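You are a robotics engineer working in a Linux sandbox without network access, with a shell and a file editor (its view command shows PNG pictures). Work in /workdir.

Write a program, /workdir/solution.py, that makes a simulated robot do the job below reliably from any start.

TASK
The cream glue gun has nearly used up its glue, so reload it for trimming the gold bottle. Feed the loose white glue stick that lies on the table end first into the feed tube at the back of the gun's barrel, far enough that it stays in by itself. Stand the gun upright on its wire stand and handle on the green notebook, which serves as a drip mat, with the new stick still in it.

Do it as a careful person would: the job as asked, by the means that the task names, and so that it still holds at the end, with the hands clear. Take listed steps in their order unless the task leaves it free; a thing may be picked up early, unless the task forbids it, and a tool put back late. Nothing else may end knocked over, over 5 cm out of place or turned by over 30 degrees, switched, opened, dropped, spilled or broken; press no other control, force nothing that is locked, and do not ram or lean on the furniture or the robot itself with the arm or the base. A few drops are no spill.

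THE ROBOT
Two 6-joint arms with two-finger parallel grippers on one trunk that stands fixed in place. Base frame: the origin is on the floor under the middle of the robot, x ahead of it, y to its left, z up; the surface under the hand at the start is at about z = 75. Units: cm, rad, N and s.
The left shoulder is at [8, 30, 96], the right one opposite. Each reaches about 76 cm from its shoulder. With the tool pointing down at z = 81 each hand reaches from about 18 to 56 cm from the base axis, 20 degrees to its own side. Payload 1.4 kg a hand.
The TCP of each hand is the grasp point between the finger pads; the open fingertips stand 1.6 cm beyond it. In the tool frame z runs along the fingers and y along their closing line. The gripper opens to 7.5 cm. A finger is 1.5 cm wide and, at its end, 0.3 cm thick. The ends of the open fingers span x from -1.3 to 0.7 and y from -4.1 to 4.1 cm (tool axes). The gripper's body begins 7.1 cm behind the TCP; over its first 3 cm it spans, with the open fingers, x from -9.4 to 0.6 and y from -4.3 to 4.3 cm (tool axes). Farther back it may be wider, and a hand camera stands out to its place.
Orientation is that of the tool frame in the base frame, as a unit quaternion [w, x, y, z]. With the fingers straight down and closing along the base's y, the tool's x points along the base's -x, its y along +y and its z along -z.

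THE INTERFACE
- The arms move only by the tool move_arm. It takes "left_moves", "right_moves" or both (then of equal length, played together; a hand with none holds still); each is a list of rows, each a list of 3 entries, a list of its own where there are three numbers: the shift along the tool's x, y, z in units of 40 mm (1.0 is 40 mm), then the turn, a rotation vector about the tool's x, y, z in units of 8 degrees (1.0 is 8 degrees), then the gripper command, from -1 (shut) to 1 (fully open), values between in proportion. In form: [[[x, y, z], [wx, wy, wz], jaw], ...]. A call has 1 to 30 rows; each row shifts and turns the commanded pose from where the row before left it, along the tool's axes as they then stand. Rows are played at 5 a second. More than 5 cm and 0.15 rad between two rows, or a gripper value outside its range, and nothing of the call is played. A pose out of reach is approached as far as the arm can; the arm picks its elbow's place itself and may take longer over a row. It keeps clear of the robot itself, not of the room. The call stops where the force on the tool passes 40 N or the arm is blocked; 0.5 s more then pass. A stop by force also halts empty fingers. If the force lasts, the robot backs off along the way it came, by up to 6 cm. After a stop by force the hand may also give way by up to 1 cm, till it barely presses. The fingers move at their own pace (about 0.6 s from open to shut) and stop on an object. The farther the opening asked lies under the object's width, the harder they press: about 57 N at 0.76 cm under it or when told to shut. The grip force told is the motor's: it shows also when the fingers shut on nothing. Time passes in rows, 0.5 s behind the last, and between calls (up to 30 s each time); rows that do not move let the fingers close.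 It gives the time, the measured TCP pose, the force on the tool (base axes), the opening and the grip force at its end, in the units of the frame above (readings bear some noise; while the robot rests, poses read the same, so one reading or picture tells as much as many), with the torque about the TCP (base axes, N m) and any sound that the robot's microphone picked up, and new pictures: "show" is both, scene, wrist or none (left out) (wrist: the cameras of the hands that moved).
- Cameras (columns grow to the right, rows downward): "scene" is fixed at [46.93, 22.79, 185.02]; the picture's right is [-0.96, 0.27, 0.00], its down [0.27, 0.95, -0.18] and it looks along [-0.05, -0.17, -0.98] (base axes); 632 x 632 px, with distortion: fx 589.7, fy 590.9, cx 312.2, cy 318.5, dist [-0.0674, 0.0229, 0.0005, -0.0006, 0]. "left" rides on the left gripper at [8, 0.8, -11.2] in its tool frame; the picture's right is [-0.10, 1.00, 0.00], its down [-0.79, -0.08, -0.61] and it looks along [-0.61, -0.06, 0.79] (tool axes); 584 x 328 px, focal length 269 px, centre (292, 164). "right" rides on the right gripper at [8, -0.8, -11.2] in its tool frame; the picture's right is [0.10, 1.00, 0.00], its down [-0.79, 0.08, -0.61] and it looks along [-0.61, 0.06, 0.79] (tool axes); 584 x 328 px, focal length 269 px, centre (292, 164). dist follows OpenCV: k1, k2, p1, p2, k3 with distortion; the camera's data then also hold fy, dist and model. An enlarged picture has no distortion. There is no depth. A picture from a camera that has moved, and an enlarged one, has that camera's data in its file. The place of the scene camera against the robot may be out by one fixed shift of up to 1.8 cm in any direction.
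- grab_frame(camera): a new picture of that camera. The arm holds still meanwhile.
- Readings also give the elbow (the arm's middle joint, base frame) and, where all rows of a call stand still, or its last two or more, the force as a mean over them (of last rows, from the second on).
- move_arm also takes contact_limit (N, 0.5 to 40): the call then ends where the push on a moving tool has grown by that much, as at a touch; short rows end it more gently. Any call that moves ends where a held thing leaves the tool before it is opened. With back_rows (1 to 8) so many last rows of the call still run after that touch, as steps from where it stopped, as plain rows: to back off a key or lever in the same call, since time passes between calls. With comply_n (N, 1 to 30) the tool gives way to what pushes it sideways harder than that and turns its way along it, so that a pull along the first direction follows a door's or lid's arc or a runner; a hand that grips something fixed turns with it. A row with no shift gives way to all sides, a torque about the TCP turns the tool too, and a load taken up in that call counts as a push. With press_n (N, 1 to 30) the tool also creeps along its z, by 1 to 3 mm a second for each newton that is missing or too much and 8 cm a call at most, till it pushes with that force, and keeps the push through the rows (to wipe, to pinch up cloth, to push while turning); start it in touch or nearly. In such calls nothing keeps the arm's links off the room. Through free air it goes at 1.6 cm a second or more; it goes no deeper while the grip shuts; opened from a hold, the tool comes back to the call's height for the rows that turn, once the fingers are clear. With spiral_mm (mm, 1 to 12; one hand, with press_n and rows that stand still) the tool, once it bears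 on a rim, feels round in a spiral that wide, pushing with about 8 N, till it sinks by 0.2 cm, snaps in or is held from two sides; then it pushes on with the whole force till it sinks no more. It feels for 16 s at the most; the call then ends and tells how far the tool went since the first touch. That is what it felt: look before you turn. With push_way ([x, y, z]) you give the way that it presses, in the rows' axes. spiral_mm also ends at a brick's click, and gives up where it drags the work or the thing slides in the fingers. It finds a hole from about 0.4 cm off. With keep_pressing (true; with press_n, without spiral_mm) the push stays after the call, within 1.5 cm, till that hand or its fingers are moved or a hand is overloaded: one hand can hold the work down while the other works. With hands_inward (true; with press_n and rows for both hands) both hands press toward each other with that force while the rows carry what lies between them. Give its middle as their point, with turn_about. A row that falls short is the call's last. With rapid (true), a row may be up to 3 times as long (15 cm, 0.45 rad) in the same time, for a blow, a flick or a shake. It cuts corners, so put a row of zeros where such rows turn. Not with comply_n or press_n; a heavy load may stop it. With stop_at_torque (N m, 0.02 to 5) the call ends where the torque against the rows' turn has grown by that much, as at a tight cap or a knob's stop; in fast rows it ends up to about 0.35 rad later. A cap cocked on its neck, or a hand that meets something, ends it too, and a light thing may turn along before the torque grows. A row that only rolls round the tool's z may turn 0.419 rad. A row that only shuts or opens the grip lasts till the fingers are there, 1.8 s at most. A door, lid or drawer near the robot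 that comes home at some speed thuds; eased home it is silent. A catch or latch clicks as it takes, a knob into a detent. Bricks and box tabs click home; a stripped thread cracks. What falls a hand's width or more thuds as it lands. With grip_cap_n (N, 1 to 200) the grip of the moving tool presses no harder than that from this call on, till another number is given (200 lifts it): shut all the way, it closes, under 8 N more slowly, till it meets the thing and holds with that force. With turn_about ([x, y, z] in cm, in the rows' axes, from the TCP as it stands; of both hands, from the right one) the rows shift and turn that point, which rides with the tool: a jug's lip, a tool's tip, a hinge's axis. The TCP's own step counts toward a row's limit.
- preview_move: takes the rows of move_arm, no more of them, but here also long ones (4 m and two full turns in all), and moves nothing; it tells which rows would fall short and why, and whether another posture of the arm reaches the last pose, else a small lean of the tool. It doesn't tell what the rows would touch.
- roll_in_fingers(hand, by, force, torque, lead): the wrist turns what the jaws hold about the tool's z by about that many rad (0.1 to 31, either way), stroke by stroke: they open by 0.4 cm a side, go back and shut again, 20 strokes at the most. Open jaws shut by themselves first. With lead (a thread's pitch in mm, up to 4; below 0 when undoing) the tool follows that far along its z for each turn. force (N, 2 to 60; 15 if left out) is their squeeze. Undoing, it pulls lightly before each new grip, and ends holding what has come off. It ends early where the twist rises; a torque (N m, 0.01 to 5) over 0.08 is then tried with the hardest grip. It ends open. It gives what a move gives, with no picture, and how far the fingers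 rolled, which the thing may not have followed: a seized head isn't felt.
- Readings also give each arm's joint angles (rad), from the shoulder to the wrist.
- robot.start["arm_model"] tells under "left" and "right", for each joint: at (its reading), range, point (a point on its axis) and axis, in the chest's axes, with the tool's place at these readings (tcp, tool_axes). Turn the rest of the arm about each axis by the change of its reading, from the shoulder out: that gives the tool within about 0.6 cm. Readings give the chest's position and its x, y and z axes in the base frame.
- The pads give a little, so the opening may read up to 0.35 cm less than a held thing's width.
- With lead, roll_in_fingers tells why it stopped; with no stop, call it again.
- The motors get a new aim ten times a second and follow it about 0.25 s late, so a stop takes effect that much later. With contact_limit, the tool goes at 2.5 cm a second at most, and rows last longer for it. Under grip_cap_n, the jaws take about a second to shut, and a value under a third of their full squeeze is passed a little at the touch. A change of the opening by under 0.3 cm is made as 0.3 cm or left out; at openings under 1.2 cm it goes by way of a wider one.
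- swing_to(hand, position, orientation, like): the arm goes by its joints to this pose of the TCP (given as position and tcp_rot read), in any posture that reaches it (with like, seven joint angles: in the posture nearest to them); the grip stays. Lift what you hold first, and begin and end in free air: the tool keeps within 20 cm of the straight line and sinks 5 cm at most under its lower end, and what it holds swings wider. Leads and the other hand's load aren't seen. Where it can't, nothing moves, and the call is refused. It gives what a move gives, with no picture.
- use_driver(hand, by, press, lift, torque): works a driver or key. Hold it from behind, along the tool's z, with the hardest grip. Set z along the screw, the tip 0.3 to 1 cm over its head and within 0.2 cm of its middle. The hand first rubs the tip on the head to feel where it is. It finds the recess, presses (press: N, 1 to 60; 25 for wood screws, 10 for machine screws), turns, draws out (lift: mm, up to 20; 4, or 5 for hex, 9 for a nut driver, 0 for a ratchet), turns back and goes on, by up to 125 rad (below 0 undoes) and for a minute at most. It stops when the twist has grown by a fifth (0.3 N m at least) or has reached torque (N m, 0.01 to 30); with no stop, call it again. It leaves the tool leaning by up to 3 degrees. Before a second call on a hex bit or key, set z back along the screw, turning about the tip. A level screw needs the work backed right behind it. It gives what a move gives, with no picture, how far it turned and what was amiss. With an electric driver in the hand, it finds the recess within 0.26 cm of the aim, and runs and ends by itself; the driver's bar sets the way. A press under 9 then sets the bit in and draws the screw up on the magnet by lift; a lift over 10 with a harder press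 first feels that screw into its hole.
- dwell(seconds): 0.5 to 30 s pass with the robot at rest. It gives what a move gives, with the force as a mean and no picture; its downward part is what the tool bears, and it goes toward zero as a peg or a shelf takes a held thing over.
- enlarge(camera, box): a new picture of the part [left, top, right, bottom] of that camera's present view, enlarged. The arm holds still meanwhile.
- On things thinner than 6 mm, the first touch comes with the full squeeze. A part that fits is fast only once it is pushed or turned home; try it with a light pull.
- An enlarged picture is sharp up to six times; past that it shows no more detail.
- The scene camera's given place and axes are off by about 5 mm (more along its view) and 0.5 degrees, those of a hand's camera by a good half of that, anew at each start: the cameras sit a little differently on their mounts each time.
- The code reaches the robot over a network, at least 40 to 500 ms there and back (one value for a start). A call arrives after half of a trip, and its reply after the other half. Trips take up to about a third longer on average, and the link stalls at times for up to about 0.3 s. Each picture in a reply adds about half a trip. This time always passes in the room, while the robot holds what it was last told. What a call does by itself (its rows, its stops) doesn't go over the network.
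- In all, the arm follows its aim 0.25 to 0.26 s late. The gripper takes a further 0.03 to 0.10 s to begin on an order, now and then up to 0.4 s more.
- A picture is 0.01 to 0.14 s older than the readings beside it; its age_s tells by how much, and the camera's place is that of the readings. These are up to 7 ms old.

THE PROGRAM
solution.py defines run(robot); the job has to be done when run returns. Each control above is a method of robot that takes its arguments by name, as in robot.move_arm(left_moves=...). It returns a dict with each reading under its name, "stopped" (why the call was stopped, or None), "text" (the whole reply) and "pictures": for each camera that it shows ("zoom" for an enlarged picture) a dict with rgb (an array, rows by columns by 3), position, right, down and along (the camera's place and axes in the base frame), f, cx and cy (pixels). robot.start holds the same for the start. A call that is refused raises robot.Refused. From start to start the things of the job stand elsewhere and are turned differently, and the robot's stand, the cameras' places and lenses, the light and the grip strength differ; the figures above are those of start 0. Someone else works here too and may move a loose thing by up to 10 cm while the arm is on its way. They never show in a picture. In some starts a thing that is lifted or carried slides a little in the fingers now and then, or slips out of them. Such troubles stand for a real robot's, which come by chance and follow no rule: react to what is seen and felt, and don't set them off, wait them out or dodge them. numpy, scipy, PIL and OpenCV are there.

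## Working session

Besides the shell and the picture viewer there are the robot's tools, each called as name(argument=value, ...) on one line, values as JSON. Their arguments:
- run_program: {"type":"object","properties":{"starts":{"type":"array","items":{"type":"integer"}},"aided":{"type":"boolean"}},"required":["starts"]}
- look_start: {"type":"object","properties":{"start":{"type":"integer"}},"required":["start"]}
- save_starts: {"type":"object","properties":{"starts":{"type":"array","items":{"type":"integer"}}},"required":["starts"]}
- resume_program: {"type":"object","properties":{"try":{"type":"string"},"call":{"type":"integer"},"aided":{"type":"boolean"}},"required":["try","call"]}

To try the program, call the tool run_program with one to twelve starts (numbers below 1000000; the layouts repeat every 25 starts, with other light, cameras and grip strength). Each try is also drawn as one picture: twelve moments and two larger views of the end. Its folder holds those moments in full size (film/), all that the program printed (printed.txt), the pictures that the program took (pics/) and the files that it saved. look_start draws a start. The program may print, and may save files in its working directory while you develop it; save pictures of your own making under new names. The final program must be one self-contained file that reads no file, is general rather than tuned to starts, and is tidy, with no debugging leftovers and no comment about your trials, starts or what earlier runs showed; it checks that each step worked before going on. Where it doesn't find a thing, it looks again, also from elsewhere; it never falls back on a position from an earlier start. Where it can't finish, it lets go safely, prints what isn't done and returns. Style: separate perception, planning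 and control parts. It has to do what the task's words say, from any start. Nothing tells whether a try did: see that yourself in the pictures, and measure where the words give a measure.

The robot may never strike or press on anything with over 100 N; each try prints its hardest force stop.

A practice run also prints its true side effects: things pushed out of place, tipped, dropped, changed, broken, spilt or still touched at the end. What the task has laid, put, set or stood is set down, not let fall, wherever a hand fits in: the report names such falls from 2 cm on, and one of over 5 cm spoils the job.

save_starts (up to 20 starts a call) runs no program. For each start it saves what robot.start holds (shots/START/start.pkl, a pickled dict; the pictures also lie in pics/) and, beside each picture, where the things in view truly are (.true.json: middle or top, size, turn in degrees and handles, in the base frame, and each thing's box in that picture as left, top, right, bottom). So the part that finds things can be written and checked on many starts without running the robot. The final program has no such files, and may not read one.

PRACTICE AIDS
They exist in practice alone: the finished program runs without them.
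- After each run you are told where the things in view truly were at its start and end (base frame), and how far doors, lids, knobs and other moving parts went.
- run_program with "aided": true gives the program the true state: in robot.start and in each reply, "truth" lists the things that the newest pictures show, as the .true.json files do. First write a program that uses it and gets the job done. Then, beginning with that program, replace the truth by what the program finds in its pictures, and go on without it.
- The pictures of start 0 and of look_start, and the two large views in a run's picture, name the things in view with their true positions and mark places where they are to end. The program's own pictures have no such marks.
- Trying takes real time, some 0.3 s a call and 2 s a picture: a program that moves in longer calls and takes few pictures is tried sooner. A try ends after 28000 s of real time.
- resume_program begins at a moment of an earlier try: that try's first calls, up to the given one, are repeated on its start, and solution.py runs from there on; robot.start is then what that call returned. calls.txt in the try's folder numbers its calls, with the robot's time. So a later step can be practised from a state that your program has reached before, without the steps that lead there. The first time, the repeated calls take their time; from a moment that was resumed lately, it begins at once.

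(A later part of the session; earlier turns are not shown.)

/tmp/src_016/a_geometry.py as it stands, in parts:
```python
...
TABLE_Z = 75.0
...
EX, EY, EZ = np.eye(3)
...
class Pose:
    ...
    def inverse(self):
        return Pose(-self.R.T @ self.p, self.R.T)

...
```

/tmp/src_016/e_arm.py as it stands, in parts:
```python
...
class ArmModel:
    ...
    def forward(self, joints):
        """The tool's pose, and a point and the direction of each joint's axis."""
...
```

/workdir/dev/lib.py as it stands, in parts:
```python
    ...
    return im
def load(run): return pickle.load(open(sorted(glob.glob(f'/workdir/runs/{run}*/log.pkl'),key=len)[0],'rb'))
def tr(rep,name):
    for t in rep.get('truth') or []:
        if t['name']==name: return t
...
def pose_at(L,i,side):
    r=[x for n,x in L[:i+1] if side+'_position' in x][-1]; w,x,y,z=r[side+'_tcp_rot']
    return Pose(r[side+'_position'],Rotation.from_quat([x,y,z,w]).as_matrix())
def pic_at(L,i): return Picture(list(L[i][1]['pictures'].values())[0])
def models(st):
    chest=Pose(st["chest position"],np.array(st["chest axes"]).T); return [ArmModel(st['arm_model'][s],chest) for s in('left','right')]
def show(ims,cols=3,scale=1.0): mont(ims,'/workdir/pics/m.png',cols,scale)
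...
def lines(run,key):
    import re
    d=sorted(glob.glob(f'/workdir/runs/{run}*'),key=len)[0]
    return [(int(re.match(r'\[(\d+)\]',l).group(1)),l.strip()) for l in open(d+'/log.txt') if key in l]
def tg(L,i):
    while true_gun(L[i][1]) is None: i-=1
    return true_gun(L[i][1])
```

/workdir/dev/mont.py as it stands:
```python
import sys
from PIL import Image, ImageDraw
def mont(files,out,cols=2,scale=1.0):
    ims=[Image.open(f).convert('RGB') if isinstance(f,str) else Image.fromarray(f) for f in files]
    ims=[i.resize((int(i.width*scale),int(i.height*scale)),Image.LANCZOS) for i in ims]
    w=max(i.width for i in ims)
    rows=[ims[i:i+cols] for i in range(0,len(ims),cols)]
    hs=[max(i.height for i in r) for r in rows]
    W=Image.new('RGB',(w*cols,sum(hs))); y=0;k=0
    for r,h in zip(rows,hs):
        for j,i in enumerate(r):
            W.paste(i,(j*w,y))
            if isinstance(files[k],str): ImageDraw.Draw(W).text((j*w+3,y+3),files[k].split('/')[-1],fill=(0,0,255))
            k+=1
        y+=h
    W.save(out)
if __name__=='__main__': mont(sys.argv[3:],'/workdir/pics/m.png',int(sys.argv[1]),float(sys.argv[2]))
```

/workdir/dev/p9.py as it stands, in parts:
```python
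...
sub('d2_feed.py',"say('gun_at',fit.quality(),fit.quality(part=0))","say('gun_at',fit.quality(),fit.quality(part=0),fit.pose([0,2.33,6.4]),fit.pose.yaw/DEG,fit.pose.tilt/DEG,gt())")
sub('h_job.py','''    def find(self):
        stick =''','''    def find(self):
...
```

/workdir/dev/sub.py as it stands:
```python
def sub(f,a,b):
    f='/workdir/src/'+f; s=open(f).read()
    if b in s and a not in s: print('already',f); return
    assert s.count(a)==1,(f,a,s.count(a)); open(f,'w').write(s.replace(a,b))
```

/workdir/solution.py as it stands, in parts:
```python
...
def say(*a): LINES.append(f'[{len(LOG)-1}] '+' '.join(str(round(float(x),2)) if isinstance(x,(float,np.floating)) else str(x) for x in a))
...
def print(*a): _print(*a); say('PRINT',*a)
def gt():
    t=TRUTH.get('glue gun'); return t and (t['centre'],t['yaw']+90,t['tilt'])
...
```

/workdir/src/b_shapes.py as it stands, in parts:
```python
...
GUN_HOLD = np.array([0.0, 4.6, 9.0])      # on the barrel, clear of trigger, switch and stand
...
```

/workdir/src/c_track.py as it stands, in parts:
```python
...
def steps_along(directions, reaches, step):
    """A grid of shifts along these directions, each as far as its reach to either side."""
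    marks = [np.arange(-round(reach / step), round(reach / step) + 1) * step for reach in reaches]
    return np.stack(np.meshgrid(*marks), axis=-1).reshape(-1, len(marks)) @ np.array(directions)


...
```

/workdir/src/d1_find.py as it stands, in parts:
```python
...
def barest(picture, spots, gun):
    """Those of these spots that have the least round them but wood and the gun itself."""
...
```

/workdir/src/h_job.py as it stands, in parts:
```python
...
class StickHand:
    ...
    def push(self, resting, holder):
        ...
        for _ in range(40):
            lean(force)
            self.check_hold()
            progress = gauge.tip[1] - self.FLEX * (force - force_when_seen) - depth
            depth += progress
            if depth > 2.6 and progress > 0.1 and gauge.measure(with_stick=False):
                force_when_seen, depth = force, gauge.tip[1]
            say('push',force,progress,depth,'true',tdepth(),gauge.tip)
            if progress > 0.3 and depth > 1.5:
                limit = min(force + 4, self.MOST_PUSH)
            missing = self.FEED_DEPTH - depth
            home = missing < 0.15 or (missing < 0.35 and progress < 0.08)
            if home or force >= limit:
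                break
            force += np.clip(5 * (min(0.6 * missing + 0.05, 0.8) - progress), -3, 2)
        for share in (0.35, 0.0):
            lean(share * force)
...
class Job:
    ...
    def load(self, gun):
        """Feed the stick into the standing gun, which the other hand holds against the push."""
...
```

```bash
cd /workdir; mkdir -p bak; cp -r src bak/src_021
cat > dev/final.py <<'EOF'
import glob,re,ast,sys
text=''.join(open(f).read() for f in sorted(glob.glob('/workdir/src/*.py')))
text=''.join(l for l in text.splitlines(True) if not re.match(r'\s*say\(',l)).rstrip()+'\n'
assert 'say(' not in text and 'tdepth' not in text and 'gt()' not in text and 'truth' not in text
tree=ast.parse(text)
loads={n.id for n in ast.walk(tree) if isinstance(n,ast.Name) and isinstance(n.ctx,ast.Load)}
attrs={n.attr for n in ast.walk(tree) if isinstance(n,ast.Attribute) and isinstance(n.ctx,ast.Load)}
for n in ast.walk(tree):
    if isinstance(n,(ast.Import,ast.ImportFrom)):
        for a in n.names:
            if (a.asname or a.name) not in loads: print('unused import',a.name)
    if isinstance(n,(ast.FunctionDef,ast.ClassDef)) and not n.name.startswith('__') and n.name not in loads|attrs: print('unused def',n.name)
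    if isinstance(n,ast.Attribute) and isinstance(n.ctx,ast.Store) and n.attr not in attrs: print('unused attr',n.attr,n.lineno)
    if isinstance(n,ast.FunctionDef):
        ld={m.id for m in ast.walk(n) if isinstance(m,ast.Name) and isinstance(m.ctx,ast.Load)}
        for m in ast.walk(n):
            if isinstance(m,ast.Name) and isinstance(m.ctx,ast.Store) and m.id not in ld and m.id!='_': print('unused local',n.name,m.id)
        for a in n.args.args:
            if a.arg not in ld and a.arg not in('self','cls'): print('unused arg',n.name,a.arg)
for n in tree.body:
    if isinstance(n,ast.Assign):
        for m in ast.walk(n):
            if isinstance(m,ast.Name) and isinstance(m.ctx,ast.Store) and m.id not in loads: print('unused global',m.id)
import builtins
stores={n.id for n in ast.walk(tree) if isinstance(n,ast.Name) and isinstance(n.ctx,ast.Store)}|{n.name for n in ast.walk(tree) if isinstance(n,(ast.FunctionDef,ast.ClassDef,ast.ExceptHandler))}|{n.arg for n in ast.walk(tree) if isinstance(n,ast.arg)}|{a.asname or a.name for n in ast.walk(tree) if isinstance(n,(ast.Import,ast.ImportFrom)) for a in n.names}
print('undefined',loads-stores-set(dir(builtins)))
for i,l in enumerate(text.splitlines(),1):
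    if len(l)>120: print('long',i,len(l))
open('/workdir/solution.py','w').write(text); print(len(text.splitlines()),'lines')
EOF
python3 dev/final.py; grep -h "push " runs/021_start58/log.txt | head -60
```

```text
unused local sweep score
unused local sweep score
undefined set()
1728 lines
[75] push 4.0 0.05 0.3 true 0.3 [-0.01  0.3   0.07]
[76] push 6.0 0.11 0.41 true 0.39 [-0.1   0.49  0.06]
[77] push 8.0 0.21 0.62 true 0.66 [-0.17  0.78  0.09]
[78] push 10.0 0.48 1.1 true 1.11 [-0.23  1.34  0.1 ]
[79] push 11.59 0.57 1.67 true 1.69 [-0.26  1.97  0.14]
[80] push 11.49 0.66 2.33 true 2.36 [-0.26  2.63  0.15]
[83] push 8.94 0.31 2.61 true 2.64 [-0.02  2.61 -0.01]
[108] push 4.0 0.32 2.82 true 2.64 [0.15 2.82 0.32]
[109] push 6.0 0.04 2.86 true 2.64 [0.06 2.94 0.35]
[110] push 8.0 0.04 2.9 true 2.72 [-0.    3.06  0.39]
[137] push 4.0 0.35 2.87 true 2.69 [0.1  2.87 0.3 ]
[138] push 5.76 0.04 2.91 true 2.69 [0.05 2.98 0.37]
[139] push 7.76 0.03 2.93 true 2.77 [0.01 3.08 0.41]
[140] push 9.76 0.1 3.03 true 2.86 [-0.08  3.26  0.47]
```

```bash
cd /workdir/dev; python3 - <<'EOF'
from sub import sub
sub('h_job.py',"if progress > 0.3 and depth > 1.5:","if progress > 0.3 and depth > 1.5 and force > 6:")
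from lib import *
L=load('020')
for t in L[0][1]['truth']:
    if 'glue' in t['name'] or 'stand' in t['name'] or 'note' in t['name']: print(t)
import os
print(sorted(os.listdir('/workdir/runs'))[-45:])
EOF
grep -l "9.99" /workdir/runs/*/log.txt; ls /workdir/runs/021_start58
```

```text
/workdir/runs/011_start0/log.txt
/workdir/runs/012_start3/log.txt
/workdir/runs/015_start1/log.txt
/workdir/runs/021_start51/log.txt
/workdir/runs/021_start55/log.txt
calls.txt
film
film.png
log.pkl
log.txt
pics
printed.txt
solution.pyTraceback (most recent call last):
  File "<stdin>", line 4, in <module>
  File "/workdir/dev/lib.py", line 13, in load
    def load(run): return pickle.load(open(sorted(glob.glob(f'/workdir/runs/{run}*/log.pkl'),key=len)[0],'rb'))
                                           ~~~~~~~~~~~~~~~~~~~~~~~~~~~~~~~~~~~~~~~~~~~~~~~~~~~~~~~~~~^^^
IndexError: list index out of range
```

```bash
cd /workdir/dev; python3 - <<'EOF'
from lib import *
L=load('015_start1')
for t in L[0][1]['truth']:
    if 'glue' in t['name'] or 'stand' in t['name'] or 'note' in t['name']: print(t)
print()
for t in [r for n,r in L if r.get('truth')][-1]['truth']:
    if 'glue' in t['name'] or 'stand' in t['name'] or 'note' in t['name']: print(t)
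EOF
grep -h "push \|stick_depth\|PRINT" /workdir/runs/015_start1/log.txt; ls /workdir/runs | tr '\n' ' '
```

```text
{'name': 'glue stick', 'centre': [45.0, -27.0, 75.5], 'size': [1.1, 1.1, 10.0], 'yaw': 0.0, 'tilt': 90, 'foot_top_z': [74.9, 76.2]}
{'name': 'glue gun feed tube', 'top': [52.0, -6.2, 84.9], 'size': [1.3, 1.3], 'yaw': 0.0}
{'name': 'glue gun', 'centre': [52.0, -7.3, 81.4], 'size': [24.0, 3.6, 12.8], 'yaw': -90.0, 'tilt': 0, 'foot_top_z': [75.0, 87.8], 'handles': [[52.0, -13.4, 79.2]]}
{'name': 'notebook', 'centre': [55.2, 37.8, 75.6], 'size': [15.5, 21.0, 1.3], 'yaw': -155.0, 'tilt': 0, 'foot_top_z': [75.0, 76.3]}
{'name': 'glue gun trigger', 'centre': [52.0, -8.4, 79.4], 'handles': [[52.0, -6.9, 78.6]], 'moves': 'slides', 'axis': [0.0, -0.86, 0.52], 'now': -0.0, 'shut_open': [0.0, 1.4]}
{'name': 'wire stand', 'centre': [52.0, -0.8, 76.0], 'handles': [[52.0, -0.9, 75.2]], 'moves': 'turns', 'axis': [1.0, 0.0, 0.0], 'pivot': [52.0, -0.6, 78.7], 'now': -0.0, 'shut_open': [0.0, 62.0]}

{'name': 'glue stick', 'centre': [1488.3, -792.7, -9997.4], 'size': [1.1, 1.1, 10.0], 'yaw': 96.0, 'tilt': 58, 'foot_top_z': [-10000.6, -9994.1]}
{'name': 'glue gun feed tube', 'top': [54.8, 37.7, 86.2], 'size': [1.3, 1.3], 'yaw': 50.0}
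{'name': 'glue gun', 'centre': [55.6, 37.0, 82.7], 'size': [24.0, 3.6, 12.8], 'yaw': -40.0, 'tilt': 0, 'foot_top_z': [76.3, 89.1], 'handles': [[60.4, 33.1, 80.5]]}
{'name': 'notebook', 'centre': [55.2, 37.8, 75.6], 'size': [15.5, 21.0, 1.3], 'yaw': -155.0, 'tilt': 0, 'foot_top_z': [75.0, 76.3]}
{'name': 'loaded glue stick', 'centre': [58.0, 35.1, 88.6], 'moves': 'slides', 'axis': [-0.66, 0.55, -0.52], 'now': -1.78, 'shut_open': [-2.0, 8.2]}
{'name': 'wire stand', 'centre': [50.7, 41.2, 77.3], 'handles': [[50.8, 41.1, 76.5]], 'moves': 'turns', 'axis': [0.64, 0.77, 0.0], 'pivot': [50.5, 41.3, 80.0], 'now': -0.0, 'shut_open': [0.0, 62.0]}
{'name': 'glue gun trigger', 'centre': [56.5, 36.3, 80.7], 'handles': [[55.3, 37.3, 79.9]], 'moves': 'slides', 'axis': [0.66, -0.55, 0.52], 'now': -0.0, 'shut_open': [0.0, 1.4]}
{'name': 'glue stick cup', 'centre': [61.5, -63.5, 78.0], 'size': [6.0, 5.7, 6.0], 'yaw': -90.0, 'tilt': 0, 'foot_top_z': [75.0, 81.0]}
[59] push 4.0 0.07 0.34 true 0.34 [-0.08  0.34  0.01]
[60] push 6.0 0.19 0.53 true 0.65 [-0.17  0.61  0.03]
[61] push 8.0 0.32 0.85 true 0.92 [-0.26  1.01  0.  ]
[62] push 10.0 0.61 1.46 true 1.59 [-0.48  1.7   0.01]
[63] push 10.95 0.81 2.26 true 2.31 [-0.54  2.54  0.03]
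[66] push 10.92 0.78 3.09 true 3.12 [-0.1   3.09  0.06]
[69] push 9.82 0.78 3.83 true 3.84 [-0.15  3.83  0.14]
[77] stick_depth 1.0 4.3 4.28
[105] stick_depth 0.99 4.25 9.99
[107] PRINT Done: the stick is 4.2 cm deep in the gun, which stands on the notebook.
002_start0 003_start0 004_start0 005_start2 006_start0 006_start6 007_start1 007_start2 007_start4 007_start6 007_start7 007_start8 008_start2 008_start6 008_start8 009_start6 009_start8 010_start8 011_start0 011_start6 012_start1 012_start2 012_start3 012_start4 012_start5 012_start7 013_start5 014_start1 015_start1 015_start10 015_start11 015_start12 015_start3 015_start8 015_start9 016_start25 016_start26 016_start27 016_start28 016_start29 016_start30 016_start31 016_start32 016_start33 016_start34 016_start35 016_start36 017_start29 018_start50 018_start51 018_start52 018_start53 018_start54 018_start55 018_start56 018_start57 018_start58 018_start59 021_start50 021_start51 021_start52 021_start53 021_start54 021_start55 021_start56 021_start57 021_start58 021_start59 
```

```bash
cd /workdir; python3 dev/final.py
```

```text
unused local sweep score
unused local sweep score
undefined set()
1728 lines
```

run_program(starts=[75,76,77,78])

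```text
start 75: the program ran to its end; ended at 121 s after 116 calls; force stops 0; side effects: none; picture: runs/022_start75/film.png
truly, at the start (base frame, cm): glue stick middle [50.0, -27.0, 75.5], turned 0.0 degrees; glue gun feed tube top [57.0, -6.2, 84.9], turned 0.0 degrees; glue gun middle [57.0, -7.3, 81.4], turned -90.0 degrees; notebook middle [54.6, 34.2, 75.6], turned 164.0 degrees; glue gun trigger middle [57.0, -8.4, 79.4], slid to -0.0 (shut 0.0, open 1.4); wooden gift tag middle [64.5, -39.0, 75.1], turned -78.0 degrees; red satin ribbon middle [70.0, -26.6, 75.2], its own corners [[58.4, -25.2, 75.0], [58.7, -28.9, 75.0], [81.4, -27.5, 75.7], [81.4, -24.2, 75.1]], 100% lying open; gold rhinestone strip middle [71.4, -20.9, 75.1], its own corners [[60.1, -21.8, 75.1], [60.3, -23.2, 75.1], [82.9, -20.7, 75.1], [82.7, -19.2, 75.1]], 100% lying open; box lid middle [67.5, -51.0, 80.2], turned -84.0 degrees; wire stand middle [57.0, -0.8, 76.0], turned to -0.0 degrees (shut 0.0, open 62.0); gift box middle [67.5, -51.0, 77.6], turned -84.0 degrees; silver rhinestone strip middle [70.2, 8.0, 75.1], its own corners [[59.6, 11.7, 75.1], [59.2, 10.2, 75.1], [81.1, 5.1, 75.1], [81.5, 6.6, 75.1]], 100% lying open; gold rosette middle [77.5, -31.0, 75.4], turned -80.0 degrees; silver rosette middle [80.0, -35.5, 75.4], turned -60.0 degrees; glue stick cup middle [66.5, -63.5, 78.0], turned -90.0 degrees
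truly, at the end (base frame, cm): glue stick middle [57.7, 36.8, 88.7], turned -168.0 degrees; glue gun feed tube top [54.7, 33.7, 86.2], turned 136.0 degrees; glue gun middle [55.4, 34.5, 82.7], turned 46.0 degrees; notebook middle [54.6, 34.2, 75.6], turned 163.0 degrees; heat switch middle [58.2, 35.0, 83.3], slid to 0.0 (shut 0.0, open 0.6); glue gun trigger middle [56.2, 35.3, 80.7], slid to -0.0 (shut 0.0, open 1.4); wire stand middle [51.0, 29.9, 77.3], turned to -0.0 degrees (shut 0.0, open 62.0); box lid middle [67.5, -51.0, 80.2], turned -84.0 degrees; wooden gift tag middle [64.5, -39.0, 75.1], turned -78.0 degrees
truly, parts that move: glue gun trigger slides from 0 (shut) to 14 (open) mm: -0 at the start, -0 to -0 on the way, -0 at the end; wire stand turns from 0 (shut) to 62 (open) degrees: -0 at the start, -0 to 0.6 on the way, -0 at the end; dial turns from 0 (shut) to 355 (open) degrees: 0 at the start, 0 to 0 on the way, 0 at the end; heat switch slides from 0 (shut) to 6 (open) mm: 0 at the start, 0 to 0 on the way, 0 at the end
Done: the stick is 3.8 cm deep in the gun, which stands on the notebook.

start 76: the program ran to its end; ended at 172 s after 145 calls; force stops 0; side effects: none; picture: runs/022_start76/film.png
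truly, at the start (base frame, cm): glue stick middle [45.0, -27.0, 75.5], turned 0.0 degrees; glue gun feed tube top [52.0, -6.2, 84.9], turned 0.0 degrees; glue gun middle [52.0, -7.3, 81.4], turned -90.0 degrees; notebook middle [55.2, 37.8, 75.6], turned -155.0 degrees; heat switch middle [50.3, -9.5, 82.0], slid to 0.0 (shut 0.0, open 0.6); wooden gift tag middle [59.5, -39.0, 75.1], turned -78.0 degrees; glue gun trigger middle [52.0, -8.4, 79.4], slid to -0.0 (shut 0.0, open 1.4); red satin ribbon middle [65.0, -26.6, 75.2], its own corners [[53.4, -25.2, 75.0], [53.7, -28.9, 75.0], [76.4, -27.5, 75.7], [76.4, -24.2, 75.1]], 100% lying open; gold rhinestone strip middle [66.4, -20.9, 75.1], its own corners [[55.1, -21.8, 75.1], [55.3, -23.2, 75.1], [77.9, -20.7, 75.1], [77.7, -19.2, 75.1]], 100% lying open; box lid middle [62.5, -51.0, 80.2], turned -84.0 degrees; gift box middle [62.5, -51.0, 77.6], turned -84.0 degrees; wire stand middle [52.0, -0.8, 76.0], turned to -0.0 degrees (shut 0.0, open 62.0); gold rosette middle [72.5, -31.0, 75.4], turned -80.0 degrees; silver rhinestone strip middle [65.2, 8.0, 75.1], its own corners [[54.6, 11.7, 75.1], [54.2, 10.2, 75.1], [76.1, 5.1, 75.1], [76.5, 6.6, 75.1]], 100% lying open; silver rosette middle [75.0, -35.5, 75.4], turned -60.0 degrees; paint dish middle [72.0, 52.0, 76.7], turned -90.0 degrees
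truly, at the end (base frame, cm): glue stick middle [58.4, 35.2, 88.7], turned 59.0 degrees; glue gun feed tube top [55.0, 37.7, 86.2], turned 52.0 degrees; glue gun middle [55.9, 37.1, 82.7], turned -38.0 degrees; notebook middle [55.2, 37.8, 75.6], turned -155.0 degrees; wire stand middle [50.8, 41.0, 77.3], turned to -0.0 degrees (shut 0.0, open 62.0); heat switch middle [56.6, 34.4, 83.3], slid to 0.0 (shut 0.0, open 0.6); box lid middle [62.5, -51.0, 80.2], turned -84.0 degrees; wooden gift tag middle [59.5, -39.0, 75.1], turned -78.0 degrees; gift box middle [62.5, -51.0, 77.6], turned -84.0 degrees; glue stick cup middle [61.5, -63.5, 78.0], turned -90.0 degrees
truly, parts that move: heat switch slides from 0 (shut) to 6 (open) mm: 0 at the start, 0 to 0 on the way, 0 at the end; glue gun trigger slides from 0 (shut) to 14 (open) mm: -0 at the start, -0 to -0 on the way, -0 at the end; wire stand turns from 0 (shut) to 62 (open) degrees: -0 at the start, -0 to 0.7 on the way, -0 at the end; dial turns from 0 (shut) to 355 (open) degrees: 0 at the start, 0 to 0 on the way, 0 at the end
Trouble: the glue gun has slipped out of the fingers.
Done: the stick is 3.9 cm deep in the gun, which stands on the notebook.

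start 77: the program ran to its end; ended at 161 s after 130 calls; force stops 0; side effects: none; picture: runs/022_start77/film.png
truly, at the start (base frame, cm): glue stick middle [45.0, -27.0, 75.5], turned 0.0 degrees; glue gun feed tube top [52.0, -6.2, 84.9], turned 0.0 degrees; glue gun middle [52.0, -7.3, 81.4], turned -90.0 degrees; notebook middle [45.8, 27.0, 75.6], turned 114.0 degrees; heat switch middle [50.3, -9.5, 82.0], slid to 0.0 (shut 0.0, open 0.6); wooden gift tag middle [59.5, -39.0, 75.1], turned -78.0 degrees; glue gun trigger middle [52.0, -8.4, 79.4], slid to -0.0 (shut 0.0, open 1.4); red satin ribbon middle [65.0, -26.6, 75.2], its own corners [[53.4, -25.2, 75.0], [53.7, -28.9, 75.0], [76.4, -27.5, 75.7], [76.4, -24.2, 75.1]], 100% lying open; gold rhinestone strip middle [66.4, -20.9, 75.1], its own corners [[55.1, -21.8, 75.1], [55.3, -23.2, 75.1], [77.9, -20.7, 75.1], [77.7, -19.2, 75.1]], 100% lying open; box lid middle [62.5, -51.0, 80.2], turned -84.0 degrees; gift box middle [62.5, -51.0, 77.6], turned -84.0 degrees; wire stand middle [52.0, -0.8, 76.0], turned to -0.0 degrees (shut 0.0, open 62.0); gold rosette middle [72.5, -31.0, 75.4], turned -80.0 degrees; silver rhinestone strip middle [65.2, 8.0, 75.1], its own corners [[54.6, 11.7, 75.1], [54.2, 10.2, 75.1], [76.1, 5.1, 75.1], [76.5, 6.6, 75.1]], 100% lying open; silver rosette middle [75.0, -35.5, 75.4], turned -60.0 degrees; paint dish middle [72.0, 52.0, 76.7], turned -90.0 degrees
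truly, at the end (base frame, cm): glue stick middle [50.0, 26.5, 88.8], turned 110.0 degrees; glue gun feed tube top [45.7, 26.9, 86.2], turned 87.0 degrees; glue gun middle [46.7, 26.8, 82.7], turned -3.0 degrees; notebook middle [45.8, 27.0, 75.6], turned 114.0 degrees; heat switch middle [48.9, 25.0, 83.3], slid to 0.0 (shut 0.0, open 0.6); wire stand middle [40.3, 27.2, 77.3], turned to -0.0 degrees (shut 0.0, open 62.0); glue gun trigger middle [47.9, 26.7, 80.7], slid to -0.0 (shut 0.0, open 1.4); box lid middle [62.5, -51.0, 80.2], turned -84.0 degrees; wooden gift tag middle [59.5, -39.0, 75.1], turned -78.0 degrees; gift box middle [62.5, -51.0, 77.6], turned -84.0 degrees; glue stick cup middle [61.5, -63.5, 78.0], turned -90.0 degrees
truly, parts that move: heat switch slides from 0 (shut) to 6 (open) mm: 0 at the start, 0 to 0 on the way, 0 at the end; glue gun trigger slides from 0 (shut) to 14 (open) mm: -0 at the start, -0 to -0 on the way, -0 at the end; wire stand turns from 0 (shut) to 62 (open) degrees: -0 at the start, -0 to 0.7 on the way, -0 at the end
Done: the stick is 4.0 cm deep in the gun, which stands on the notebook.

start 78: the program ran to its end; ended at 139 s after 116 calls; force stops 0; side effects: none; picture: runs/022_start78/film.png
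truly, at the start (base frame, cm): glue stick middle [45.0, -27.0, 75.5], turned 0.0 degrees; glue gun feed tube top [52.0, -6.2, 84.9], turned 0.0 degrees; glue gun middle [52.0, -7.3, 81.4], turned -90.0 degrees; notebook middle [47.3, 25.0, 75.6], turned -122.0 degrees; heat switch middle [50.3, -9.5, 82.0], slid to 0.0 (shut 0.0, open 0.6); wooden gift tag middle [59.5, -39.0, 75.1], turned -78.0 degrees; glue gun trigger middle [52.0, -8.4, 79.4], slid to -0.0 (shut 0.0, open 1.4); red satin ribbon middle [65.0, -26.6, 75.2], its own corners [[53.4, -25.2, 75.0], [53.7, -28.9, 75.0], [76.4, -27.5, 75.7], [76.4, -24.2, 75.1]], 100% lying open; gold rhinestone strip middle [66.4, -20.9, 75.1], its own corners [[55.1, -21.8, 75.1], [55.3, -23.2, 75.1], [77.9, -20.7, 75.1], [77.7, -19.2, 75.1]], 100% lying open; box lid middle [62.5, -51.0, 80.2], turned -84.0 degrees; gift box middle [62.5, -51.0, 77.6], turned -84.0 degrees; wire stand middle [52.0, -0.8, 76.0], turned to -0.0 degrees (shut 0.0, open 62.0); gold rosette middle [72.5, -31.0, 75.4], turned -80.0 degrees; silver rhinestone strip middle [65.2, 8.0, 75.1], its own corners [[54.6, 11.7, 75.1], [54.2, 10.2, 75.1], [76.1, 5.1, 75.1], [76.5, 6.6, 75.1]], 100% lying open; silver rosette middle [75.0, -35.5, 75.4], turned -60.0 degrees; paint dish middle [72.0, 52.0, 76.7], turned -90.0 degrees
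truly, at the end (base frame, cm): glue stick middle [49.2, 21.3, 88.7], turned 169.0 degrees; glue gun feed tube top [47.1, 24.9, 86.2], turned 30.0 degrees; glue gun middle [47.7, 24.0, 82.7], turned -60.0 degrees; notebook middle [47.3, 25.0, 75.6], turned -122.0 degrees; wire stand middle [44.5, 29.6, 77.3], turned to -0.0 degrees (shut 0.0, open 62.0); heat switch middle [47.3, 21.2, 83.3], slid to 0.0 (shut 0.0, open 0.6); glue gun trigger middle [48.3, 23.0, 80.7], slid to -0.0 (shut 0.0, open 1.4); box lid middle [62.5, -51.0, 80.2], turned -84.0 degrees; wooden gift tag middle [59.5, -39.0, 75.1], turned -78.0 degrees; gift box middle [62.5, -51.0, 77.6], turned -84.0 degrees; glue stick cup middle [61.5, -63.5, 78.0], turned -90.0 degrees
truly, parts that move: heat switch slides from 0 (shut) to 6 (open) mm: 0 at the start, 0 to 0 on the way, 0 at the end; glue gun trigger slides from 0 (shut) to 14 (open) mm: -0 at the start, -0 to -0 on the way, -0 at the end; wire stand turns from 0 (shut) to 62 (open) degrees: -0 at the start, -0 to 0.3 on the way, -0 at the end
Done: the stick is 4.0 cm deep in the gun, which stands on the notebook.
```

```bash
cd /workdir; cp solution.py bak/solution_022.py; head -60 runs/021_start51/log.txt | cut -c1-200; sed -n 40,64p runs/021_start51/calls.txt | cut -c1-160; ls runs/021_start51/pics | head -40 | tr '\n' ' '
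```

```text
[5] gun_at 0.7 0.79 [50.81 -7.12 81.39] -0.69 0.46 ([52.0, -7.3, 81.4], 0.0, 0)
[9] stick_at scene 0.98 [ 43.51 -26.81  75.55] -0.71
[9] rod 0.62 1.0 [0. 0.] [0. 0.]
[14] gun_ahead 0.52 [ 0.73 -1.22  0.8 ] [-0.97 -1.66 -1.43]
[16] gun_ahead 0.49 [-0.01 -0.31 -0.28] [ 1.96  0.55 -1.15]
[19] held_gun 0.77 [50.79 -7.15 81.39] -0.44 0.56 [-0.47  0.32] ([52.0, -7.3, 81.4], 0.0, 0) ev 36.25
[21] gripped 3.46
[22] held_gun 0.68 [50.79 -7.16 81.39] -0.47 0.59 [-0.46  0.37] ([52.0, -7.3, 81.4], 0.0, 0) ev 30.23
[25] stick_at scene 0.98 [ 43.51 -26.81  75.55] -0.72
[25] rod 0.6 1.0 [0. 0.] [0. 0.]
[29] stick_at right 0.24 [ 41.3  -29.66  75.47] -2.22
[29] pick failed 2.96
[34] stick_at scene 0.98 [ 48.46 -23.86  75.55] -1.03
[34] rod 0.57 1.0 [0. 0.] [0. 0.]
[38] stick_at right 0.98 [ 50.11 -24.51  75.06] -3.39
[38] rod 0.64 1.0 [0. 0.] [0. 0.]
[42] stick_at right 0.99 [ 50.15 -24.6   75.04] -3.7
[42] rod 0.77 1.0 [0. 0.] [0. 0.]
[45] stick_at right 0.99 [ 50.18 -24.42  74.91] -3.46
[45] rod 0.61 1.0 [0. 0.] [0. 0.]
[45] down -0.07 0.04 0.6
[50] STOPPED stopped in row 2 (right hand): the held thing left the tool; the commanded pose is now the measured one
[50] TEXT heard: thud
[50] PRINT Trouble: the glue stick is not in the fingers.
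[62] gun_at 0.73 0.88 [50.75 -7.11 81.39] -0.56 0.46 ([51.9, -7.3, 81.4], 0.0, 0)
[65] stick_at scene 0.36 [57.98 34.73 75.55] 114.49
[66] stick_at scene 0.3 [ 79.61 -18.5   75.55] 76.38
[67] stick_at scene 0.37 [ 48.19 -12.74  75.55] 0.91
[68] stick_at scene 0.73 [ 60.51 -46.34  75.55] 95.5
[68] rod 1.2 0.94 [0. 0.] [1. 0.]
[72] stick_at scene 0.36 [57.98 34.73 75.55] 114.49
[73] stick_at scene 0.3 [ 79.61 -18.5   75.55] 76.34
[74] stick_at scene 0.37 [ 48.19 -12.74  75.55] 0.9
[75] stick_at scene 0.73 [ 60.5  -46.34  75.55] 95.49
[75] rod 1.17 0.94 [0. 0.] [1. 0.]
[79] stick_at scene 0.36 [57.98 34.73 75.55] 114.46
[80] stick_at scene 0.3 [ 79.61 -18.5   75.55] 76.48
[81] stick_at scene 0.39 [ 48.36 -12.74  75.55] -0.26
[82] stick_at scene 0.73 [ 60.51 -46.34  75.55] 95.48
[82] rod 1.29 0.94 [0. 0.] [1. 0.]
[85] stick_at left 0.31 [ 71.17 -26.36  75.7 ] 20.13
[86] stick_at left 0.42 [68.05 35.33 75.57] 23.78
[87] stick_at left 0.36 [ 72.75 -33.05  75.41] 40.61
[88] stick_at left 0.48 [87.66 31.47 75.52] 63.08
[91] stick_at left 0.14 [ 67.87 -21.21  75.42] 177.16
[92] stick_at left 0.21 [ 73.35 -17.32  75.44] 58.09
[93] stick_at left 0.17 [80.31 34.72 75.95] 61.11
[94] stick_at left 0.03 [ 68.13 -12.9   75.56] 0.45
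[97] stick_at left 0.08 [ 72.52 -14.79  75.6 ] 36.86
[98] stick_at left 0.05 [71.36 -9.1  76.19] 4.16
[99] stick_at left 0.29 [83.58 29.71 75.13] 175.78
[100] stick_at left 0.08 [77.28 34.44 75.8 ] 168.07
[104] stick_at right 0.45 [61.22  0.67 75.44] 150.36
[105] stick_at right 0.22 [ 68.52 -50.92  75.71] 3.68
[106] stick_at right 0.39 [72.18 20.4  75.82] 151.13
[107] stick_at right 0.23 [ 70.09 -47.01  75.38] 72.82
[110] stick_at right 0.14 [67.41 11.27 75.48] -1.74
[111] stick_at right 0.39 [68.61 18.28 75.99] 149.94
[112] stick_at right 0.2 [ 76.1  -14.32  75.38] 56.01
[113] stick_at right 0.4 [ 87.54 -18.71  75.51] 80.45
40 46.3 s move_arm
41 47.1 s move_arm
42 47.3 s enlarge
43 48.5 s move_arm
44 49.9 s move_arm
45 50.0 s enlarge
46 51.6 s move_arm
47 52.7 s move_arm
48 54.4 s move_arm
49 57.3 s move_arm
50 58.8 s move_arm
51 60.4 s move_arm
52 61.9 s move_arm
53 62.7 s move_arm
54 65.8 s move_arm
55 67.2 s move_arm
56 69.3 s move_arm
57 70.9 s move_arm
58 73.4 s move_arm
59 74.4 s move_arm
60 79.3 s move_arm
61 79.4 s grab_frame
62 82.7 s enlarge
63 83.9 s move_arm
64 84.0 s grab_frame
000_left.json 000_left.png 000_right.json 000_right.png 000_scene.json 000_scene.png 001_scene.json 001_scene.png 002_left.json 002_left.png 003_right.json 003_right.png 004_scene.json 004_scene.png 005_zoom.json 005_zoom.png 009_scene.json 009_scene.png 010_zoom.json 010_zoom.png 016_zoom.json 016_zoom.png 018_zoom.json 018_zoom.png 022_zoom.json 022_zoom.png 025_zoom.json 025_zoom.png 028_scene.json 028_scene.png 029_zoom.json 029_zoom.png 034_zoom.json 034_zoom.png 039_scene.json 039_scene.png 040_zoom.json 040_zoom.png 045_zoom.json 045_zoom.png 
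```

```bash
cd /workdir/dev; export OMP_NUM_THREADS=1 OPENBLAS_NUM_THREADS=1; python3 - <<'EOF'
from lib import *
L=load('021_start51')
for i in range(46,52):
    r=L[i][1]; print(i,pose_at(L,i,'right').p,r['right_finger_gap'],r['right_grip_force'],tr(r,'glue stick'))
print(L[50][1]['text'][:600])
show([pic_at(L,i).rgb for i in (64,67,62,68)],2,0.8)
EOF
```

```text
46 [ 50.27 -24.94  76.46] 1.01 56.1 {'name': 'glue stick', 'centre': [50.2, -24.0, 75.6], 'size': [1.1, 1.1, 10.0], 'yaw': 179.0, 'tilt': 90, 'foot_top_z': [74.8, 76.3]}
47 [ 49.66 -25.01  79.26] 0.99 56.3 {'name': 'glue stick', 'centre': [49.6, -24.1, 78.2], 'size': [1.1, 1.1, 10.0], 'yaw': 179.0, 'tilt': 89, 'foot_top_z': [77.3, 79.0]}
48 [ 49.63 -25.02  91.02] 0.99 56.3 {'name': 'glue stick', 'centre': [49.6, -24.1, 89.8], 'size': [1.1, 1.1, 10.0], 'yaw': 179.0, 'tilt': 89, 'foot_top_z': [89.0, 90.7]}
49 [ 42.95 -14.94  94.38] 0.99 56.7 {'name': 'glue stick', 'centre': [44.0, -15.1, 92.2], 'size': [1.1, 1.1, 10.0], 'yaw': -171.0, 'tilt': 55, 'foot_top_z': [88.8, 95.7]}
50 [ 45.6  -14.73  92.59] 0.0 43.0 {'name': 'glue stick', 'centre': [50.2, -13.0, 75.6], 'size': [1.1, 1.1, 10.0], 'yaw': -7.0, 'tilt': 90, 'foot_top_z': [74.8, 76.3]}
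51 [ 45.52 -19.05  94.37] 0.0 43.3 {'name': 'glue stick', 'centre': [50.2, -13.0, 75.6], 'size': [1.1, 1.1, 10.0], 'yaw': -7.0, 'tilt': 90, 'foot_top_z': [74.8, 76.3]}
time_s: 58.8
left_position: [51.79, -6.25, 84.7]
left_tcp_rot: [0.374, 0.6, 0.594, -0.384]
left_wrist_force: [1.1, -0.7, 0.7]
left_wrist_torque: [0.05, 0.03, -0.04]
left_finger_gap: 3.46
left_grip_force: 55.9
left_joint angles: [0.464, 0.948, 0.0, 1.279, 0.169, 0.616, -0.717]
left_elbow: [27.0, 19.49, 111.41]
right_position: [45.6, -14.73, 92.59]
right_tcp_rot: [0.34, 0.419, 0.782, 0.312]
right_wrist_force: [0.0, 0.4, 0.3]
right_wrist_torque: [0.01, 0.02, -0.01]
right_finger_gap: 0.0
right_grip_force: 43.0
right_joint angles: [0.278, 0.033, 0.0, 2.405, -0.257, 1.593, 1.25]
right_elbow: [8.8, -
```

View /workdir/pics/m.png

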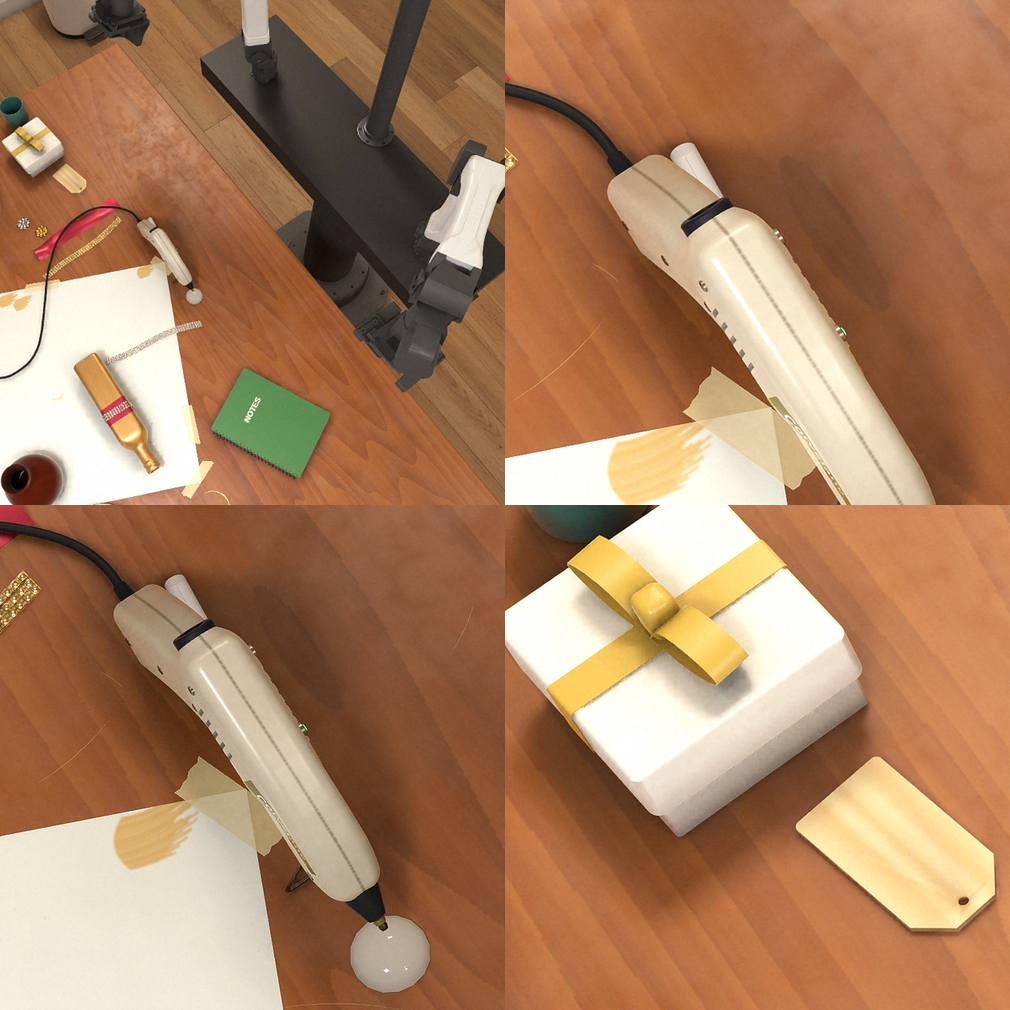

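```bash
cd /workdir/dev; export OMP_NUM_THREADS=1 OPENBLAS_NUM_THREADS=1; python3 - <<'EOF'
import glob,re
rows=[]
for f in sorted(glob.glob('/workdir/runs/0[12][15678]*/log.txt')):
    ls=open(f).read().split('\n')
    for a,b in zip(ls,ls[1:]):
        if 'stick_at' in a and ' rod ' in b:
            w=a.split(); n=[float(x) for x in re.findall(r'-?\d+\.?\d*',b.split('rod')[1])]
            rows.append((n[1],float(w[3]),f.split('/')[3],a[:70],b.split('rod')[1]))
print(len(rows))
seen=set()
for r in sorted(rows):
    if r[0]<0.93 or r[1]<0.75:
        k=(r[2],r[3].split()[2],round(r[0],1))
        if k not in seen: seen.add(k); print(r[2:])
EOF
python3 - <<'EOF'
import sys; sys.path.insert(0,'/workdir/dev')
from lib import *
for run in ('021_start51','021_start50','021_start54'):
    L=load(run); g=tg(L,4); pic=pic_at(L,64 if '51' in run else 4)
    spots=np.array([*g(GUN_HOLD)[:2],TABLE_Z])+steps_along([EX,EY],[10,10],5)
    print(run,(barest(pic,spots,g)-spots[12])[:,:2].tolist())
EOF
```

```text
388
('021_start55', '[697] stick_at left 0.55 [84.43 18.16 75.37] 102.1', ' 23.32 0.11 [0.28 0.  ] [0. 0.]')
('021_start55', '[538] stick_at right 0.65 [87.47 32.33 75.42] 138.08', ' 10.1 0.11 [0.   0.59] [0. 0.]')
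('021_start55', '[393] stick_at left 0.58 [85.69 18.22 75.81] 92.69', ' 20.52 0.16 [0. 0.] [0. 0.]')
('021_start55', '[282] stick_at right 0.58 [85.62 28.25 75.72] 131.93', ' 14.12 0.17 [0.86 0.6 ] [0. 0.]')
('021_start56', '[45] stick_at right 0.75 [ 62.4  -25.32  75.76] -0.45', ' 0.68 0.62 [0. 0.] [0. 0.]')
('016_start36', '[32] stick_at right 0.62 [ 51.54 -29.29  75.4 ] 0.98', ' 1.08 0.63 [0. 0.]')
('021_start51', '[116] stick_at right 0.62 [ 75.17 -50.81  75.61] 3.53', ' 1.05 0.65 [0. 0.] [0.62 0.  ]')
('016_start35', '[23] stick_at scene 0.83 [ 50.08 -26.65  75.55] 0.04', ' 0.45 0.69 [0. 0.]')
('018_start52', '[22] stick_at scene 0.74 [ 44.36 -27.23  75.55] -0.13', ' 0.43 0.71 [0. 0.]')
('016_start36', '[35] stick_at right 0.67 [ 51.52 -30.22  75.44] 0.73', ' 1.33 0.72 [0. 0.]')
('015_start3', '[7] stick_at scene 0.77 [ 44.56 -27.69  75.55] -0.25', ' 1.07 0.75 [0. 0.]')
('016_start27', '[24] stick_at scene 0.78 [ 45.19 -27.81  75.55] 0.34', ' 0.39 0.78 [0. 0.]')
('016_start30', '[23] stick_at scene 0.73 [ 45.4  -25.89  75.55] 0.06', ' 0.84 0.8 [0. 0.]')
('016_start33', '[23] stick_at scene 0.75 [ 50.57 -27.39  75.55] -0.01', ' 0.4 0.8 [0. 0.]')
('018_start51', '[206] stick_at scene 0.57 [ 48.47 -16.05  75.55] 175.1', ' 0.84 0.81 [0. 0.]')
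('018_start51', '[27] stick_at right 0.71 [ 43.99 -30.48  75.03] -3.36', ' 1.0 0.81 [1. 0.]')
('016_start28', '[7] stick_at scene 0.76 [ 45.71 -28.28  75.55] 0.21', ' 0.43 0.83 [0. 0.]')
('011_start6', '[24] stick_at scene 0.85 [ 53.65 -26.32  75.55] -0.23', ' 0.7561207 0.84444445 [0. 0.]')
('018_start58', '[45] stick_at right 0.77 [ 50.27 -29.35  75.84] 0.71', ' 0.78 0.85 [1. 0.]')
('018_start57', '[29] stick_at right 0.89 [ 46.57 -22.76  74.35] 2.74', ' 0.34 0.87 [0. 0.]')
('021_start55', '[899] stick_at right 0.56 [88.58 60.51 75.48] 140.47', ' 0.86 0.89 [0.   0.97] [0.71 0.  ]')
('018_start51', '[584] stick_at scene 0.57 [ 47.72 -16.64  75.55] 174.43', ' 0.68 0.89 [0. 0.]')
('018_start53', '[7] stick_at scene 0.82 [ 45.73 -26.81  75.55] -0.13', ' 1.21 0.91 [0. 0.]')
('021_start51', '[145] stick_at scene 0.57 [ 82.31 -19.89  75.55] 64.74', ' 0.71 0.93 [1. 1.] [0.4  0.77]')
021_start51 [[-10.0, -10.0], [-10.0, -5.0], [-10.0, 0.0], [-10.0, 5.0], [-10.0, 10.0]]
021_start50 [[-10.0, -10.0], [-10.0, -5.0], [-10.0, 0.0], [-10.0, 5.0], [-10.0, 10.0]]
021_start54 [[-10.0, -10.0], [-10.0, -5.0], [-10.0, 0.0], [-10.0, 5.0], [-10.0, 10.0]]
```

```bash
cd /workdir/dev; export OMP_NUM_THREADS=1 OPENBLAS_NUM_THREADS=1; grep -h -B1 -A1 "body" ../runs/021_start52/log.txt | head -24 | cut -c1-260; echo; grep -l "robot's body\|itself\|other arm" ../runs/*/log.txt; cat ../runs/*/log.txt | grep TEXT | sed 's/^\[[0-9]*\]//; s/[0-9.]\+/N/g' | sort | uniq -c | sort -rn | cut -c1-300; python3 - <<'EOF'
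from lib import *
L=load('021_start52'); m=models(L[0][1])[0]
print(m.points,m.lengths,m.wrist_in_tool,m.limits,m.shoulder)
for i,l in lines('021_start52','body')[:8]:
    p=pose_at(L,i,'left'); j=m.inverse(p); _,pts,_=m.forward(j); print(i,p.p,j,pts[3],p(m.wrist_in_tool))
EOF
```

```text
[101] final -0.49 -3.78
[103] TEXT left hand out of reach, approached as far as the arm can: row 2 (row 2: the arm would meet the robot's body; short by 1.8 cm and 0.0 rad)
[104] TEXT left hand out of reach, approached as far as the arm can: row 1 (row 1: the arm would meet the robot's body; short by 0.8 cm and 0.0 rad)
[105] TEXT left hand out of reach, approached as far as the arm can: row 1 (row 1: the arm would meet the robot's body; short by 0.7 cm and 0.0 rad)
[106] TEXT left hand out of reach, approached as far as the arm can: row 1 (row 1: the arm would meet the robot's body; short by 0.7 cm and 0.0 rad)
[107] TEXT left hand out of reach, approached as far as the arm can: row 1 (row 1: the arm would meet the robot's body; short by 0.7 cm and 0.0 rad)
[108] gun_ahead 0.47 [ 0.31  0.92 -0.3 ] [ 1.53 -0.98 -2.75]
[109] TEXT left hand out of reach, approached as far as the arm can: row 1 (row 1: the arm would meet the robot's body; short by 1.9 cm and 0.0 rad)
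[110] TEXT left hand out of reach, approached as far as the arm can: row 1 (row 1: the arm would meet the robot's body; short by 1.0 cm and 0.0 rad)
[111] TEXT left hand out of reach, approached as far as the arm can: row 1 (row 1: the arm would meet the robot's body; short by 1.0 cm and 0.0 rad)
[112] TEXT left hand out of reach, approached as far as the arm can: row 1 (row 1: the arm would meet the robot's body; short by 1.0 cm and 0.0 rad)
[113] TEXT left hand out of reach, approached as far as the arm can: row 1 (row 1: the arm would meet the robot's body; short by 1.0 cm and 0.0 rad)
[114] gun_ahead 0.48 [ 0.05 -0.03 -0.02] [-0.26 -0.02 -0.14]
[115] TEXT left hand out of reach, approached as far as the arm can: row 1 (row 1: the arm would meet the robot's body; short by 1.5 cm and 0.0 rad)
[116] TEXT left hand out of reach, approached as far as the arm can: row 1 (row 1: the arm would meet the robot's body; short by 0.9 cm and 0.0 rad)
[117] TEXT left hand out of reach, approached as far as the arm can: row 1 (row 1: the arm would meet the robot's body; short by 1.0 cm and 0.0 rad)
[118] TEXT left hand out of reach, approached as far as the arm can: row 1 (row 1: the arm would meet the robot's body; short by 1.0 cm and 0.0 rad)
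[119] TEXT left hand out of reach, approached as far as the arm can: row 1 (row 1: the arm would meet the robot's body; short by 1.0 cm and 0.0 rad)
[120] held_gun 0.59 [39.84 25.75 82.71] 56.56 0.35 [-0.28 -0.21] ([40.3, 25.8, 82.7], 57.0, 0) ev 87.35
--
[133] final -0.5 -3.78
[135] TEXT left hand out of reach, approached as far as the arm can: row 2 (row 2: the arm would meet the robot's body; short by 2.2 cm and 0.0 rad)
[136] TEXT left hand out of reach, approached as far as the arm can: row 1 (row 1: the arm would meet the robot's body; short by 0.7 cm and 0.0 rad)
[137] TEXT left hand out of reach, approached as far as the arm can: row 1 (row 1: the arm would meet the robot's body; short by 0.7 cm and 0.0 rad)

../runs/018_start52/log.txt
../runs/018_start53/log.txt
../runs/021_start52/log.txt
../runs/021_start53/log.txt
    242  TEXT left hand out of reach, approached as far as the arm can: row N (row N: the arm would meet the robot's body; short by N cm and N rad)
      7  TEXT left hand out of reach, approached as far as the arm can: row N (row N: joint N at its end (N is at the shoulder); short by N cm and N rad)
      5  TEXT heard: thud
      3  TEXT left hand out of reach, approached as far as the arm can: row N (row N: the arm is stretched; short by N cm and N rad)
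      2  TEXT right hand out of reach, approached as far as the arm can: row N (row N: joint N at its end (N is at the shoulder); short by N cm and N rad)
      2  TEXT heard: thud, thud
      2  TEXT heard: click
[[  6.    30.02  91.91]
 [  8.    30.03  96.  ]
 [ 19.86  30.1  119.59]
 [ 44.11  30.23 112.64]
 [ 48.13  30.26 105.28]
 [ 44.22  30.21 101.71]] [26.4  25.23  7.4 ] [ -4.39   0.01 -16.63] [[-2.58  3.02]
 [-1.54  2.06]
 [ 0.49  3.05]
 [-1.54  1.54]
 [ 0.03  3.11]
 [-2.06  2.06]] [ 2. 96.]
103 [28.13 33.71 90.33] [-0.78 -0.46  2.75  0.44  0.48 -1.1 ] [ 14.97  38.91 108.08] [ 17.1   41.02 101.31]
104 [28.13 33.71 90.33] [-0.78 -0.46  2.75  0.44  0.48 -1.1 ] [ 14.97  38.91 108.08] [ 17.1   41.02 101.31]
105 [28.13 33.71 90.33] [-0.78 -0.46  2.75  0.44  0.48 -1.1 ] [ 14.97  38.91 108.08] [ 17.1   41.02 101.31]
106 [28.13 33.71 90.33] [-0.78 -0.46  2.75  0.44  0.48 -1.1 ] [ 14.97  38.91 108.08] [ 17.1   41.02 101.31]
107 [28.13 33.71 90.33] [-0.78 -0.46  2.75  0.44  0.48 -1.1 ] [ 14.97  38.91 108.08] [ 17.1   41.02 101.31]
109 [28.13 33.72 90.33] [-0.78 -0.46  2.75  0.44  0.48 -1.1 ] [ 14.98  38.92 108.08] [ 17.1   41.03 101.31]
110 [28.13 33.72 90.33] [-0.78 -0.46  2.75  0.44  0.48 -1.1 ] [ 14.98  38.92 108.08] [ 17.1   41.03 101.31]
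111 [28.13 33.72 90.33] [-0.78 -0.46  2.75  0.44  0.48 -1.1 ] [ 14.98  38.92 108.08] [ 17.1   41.03 101.31]
```

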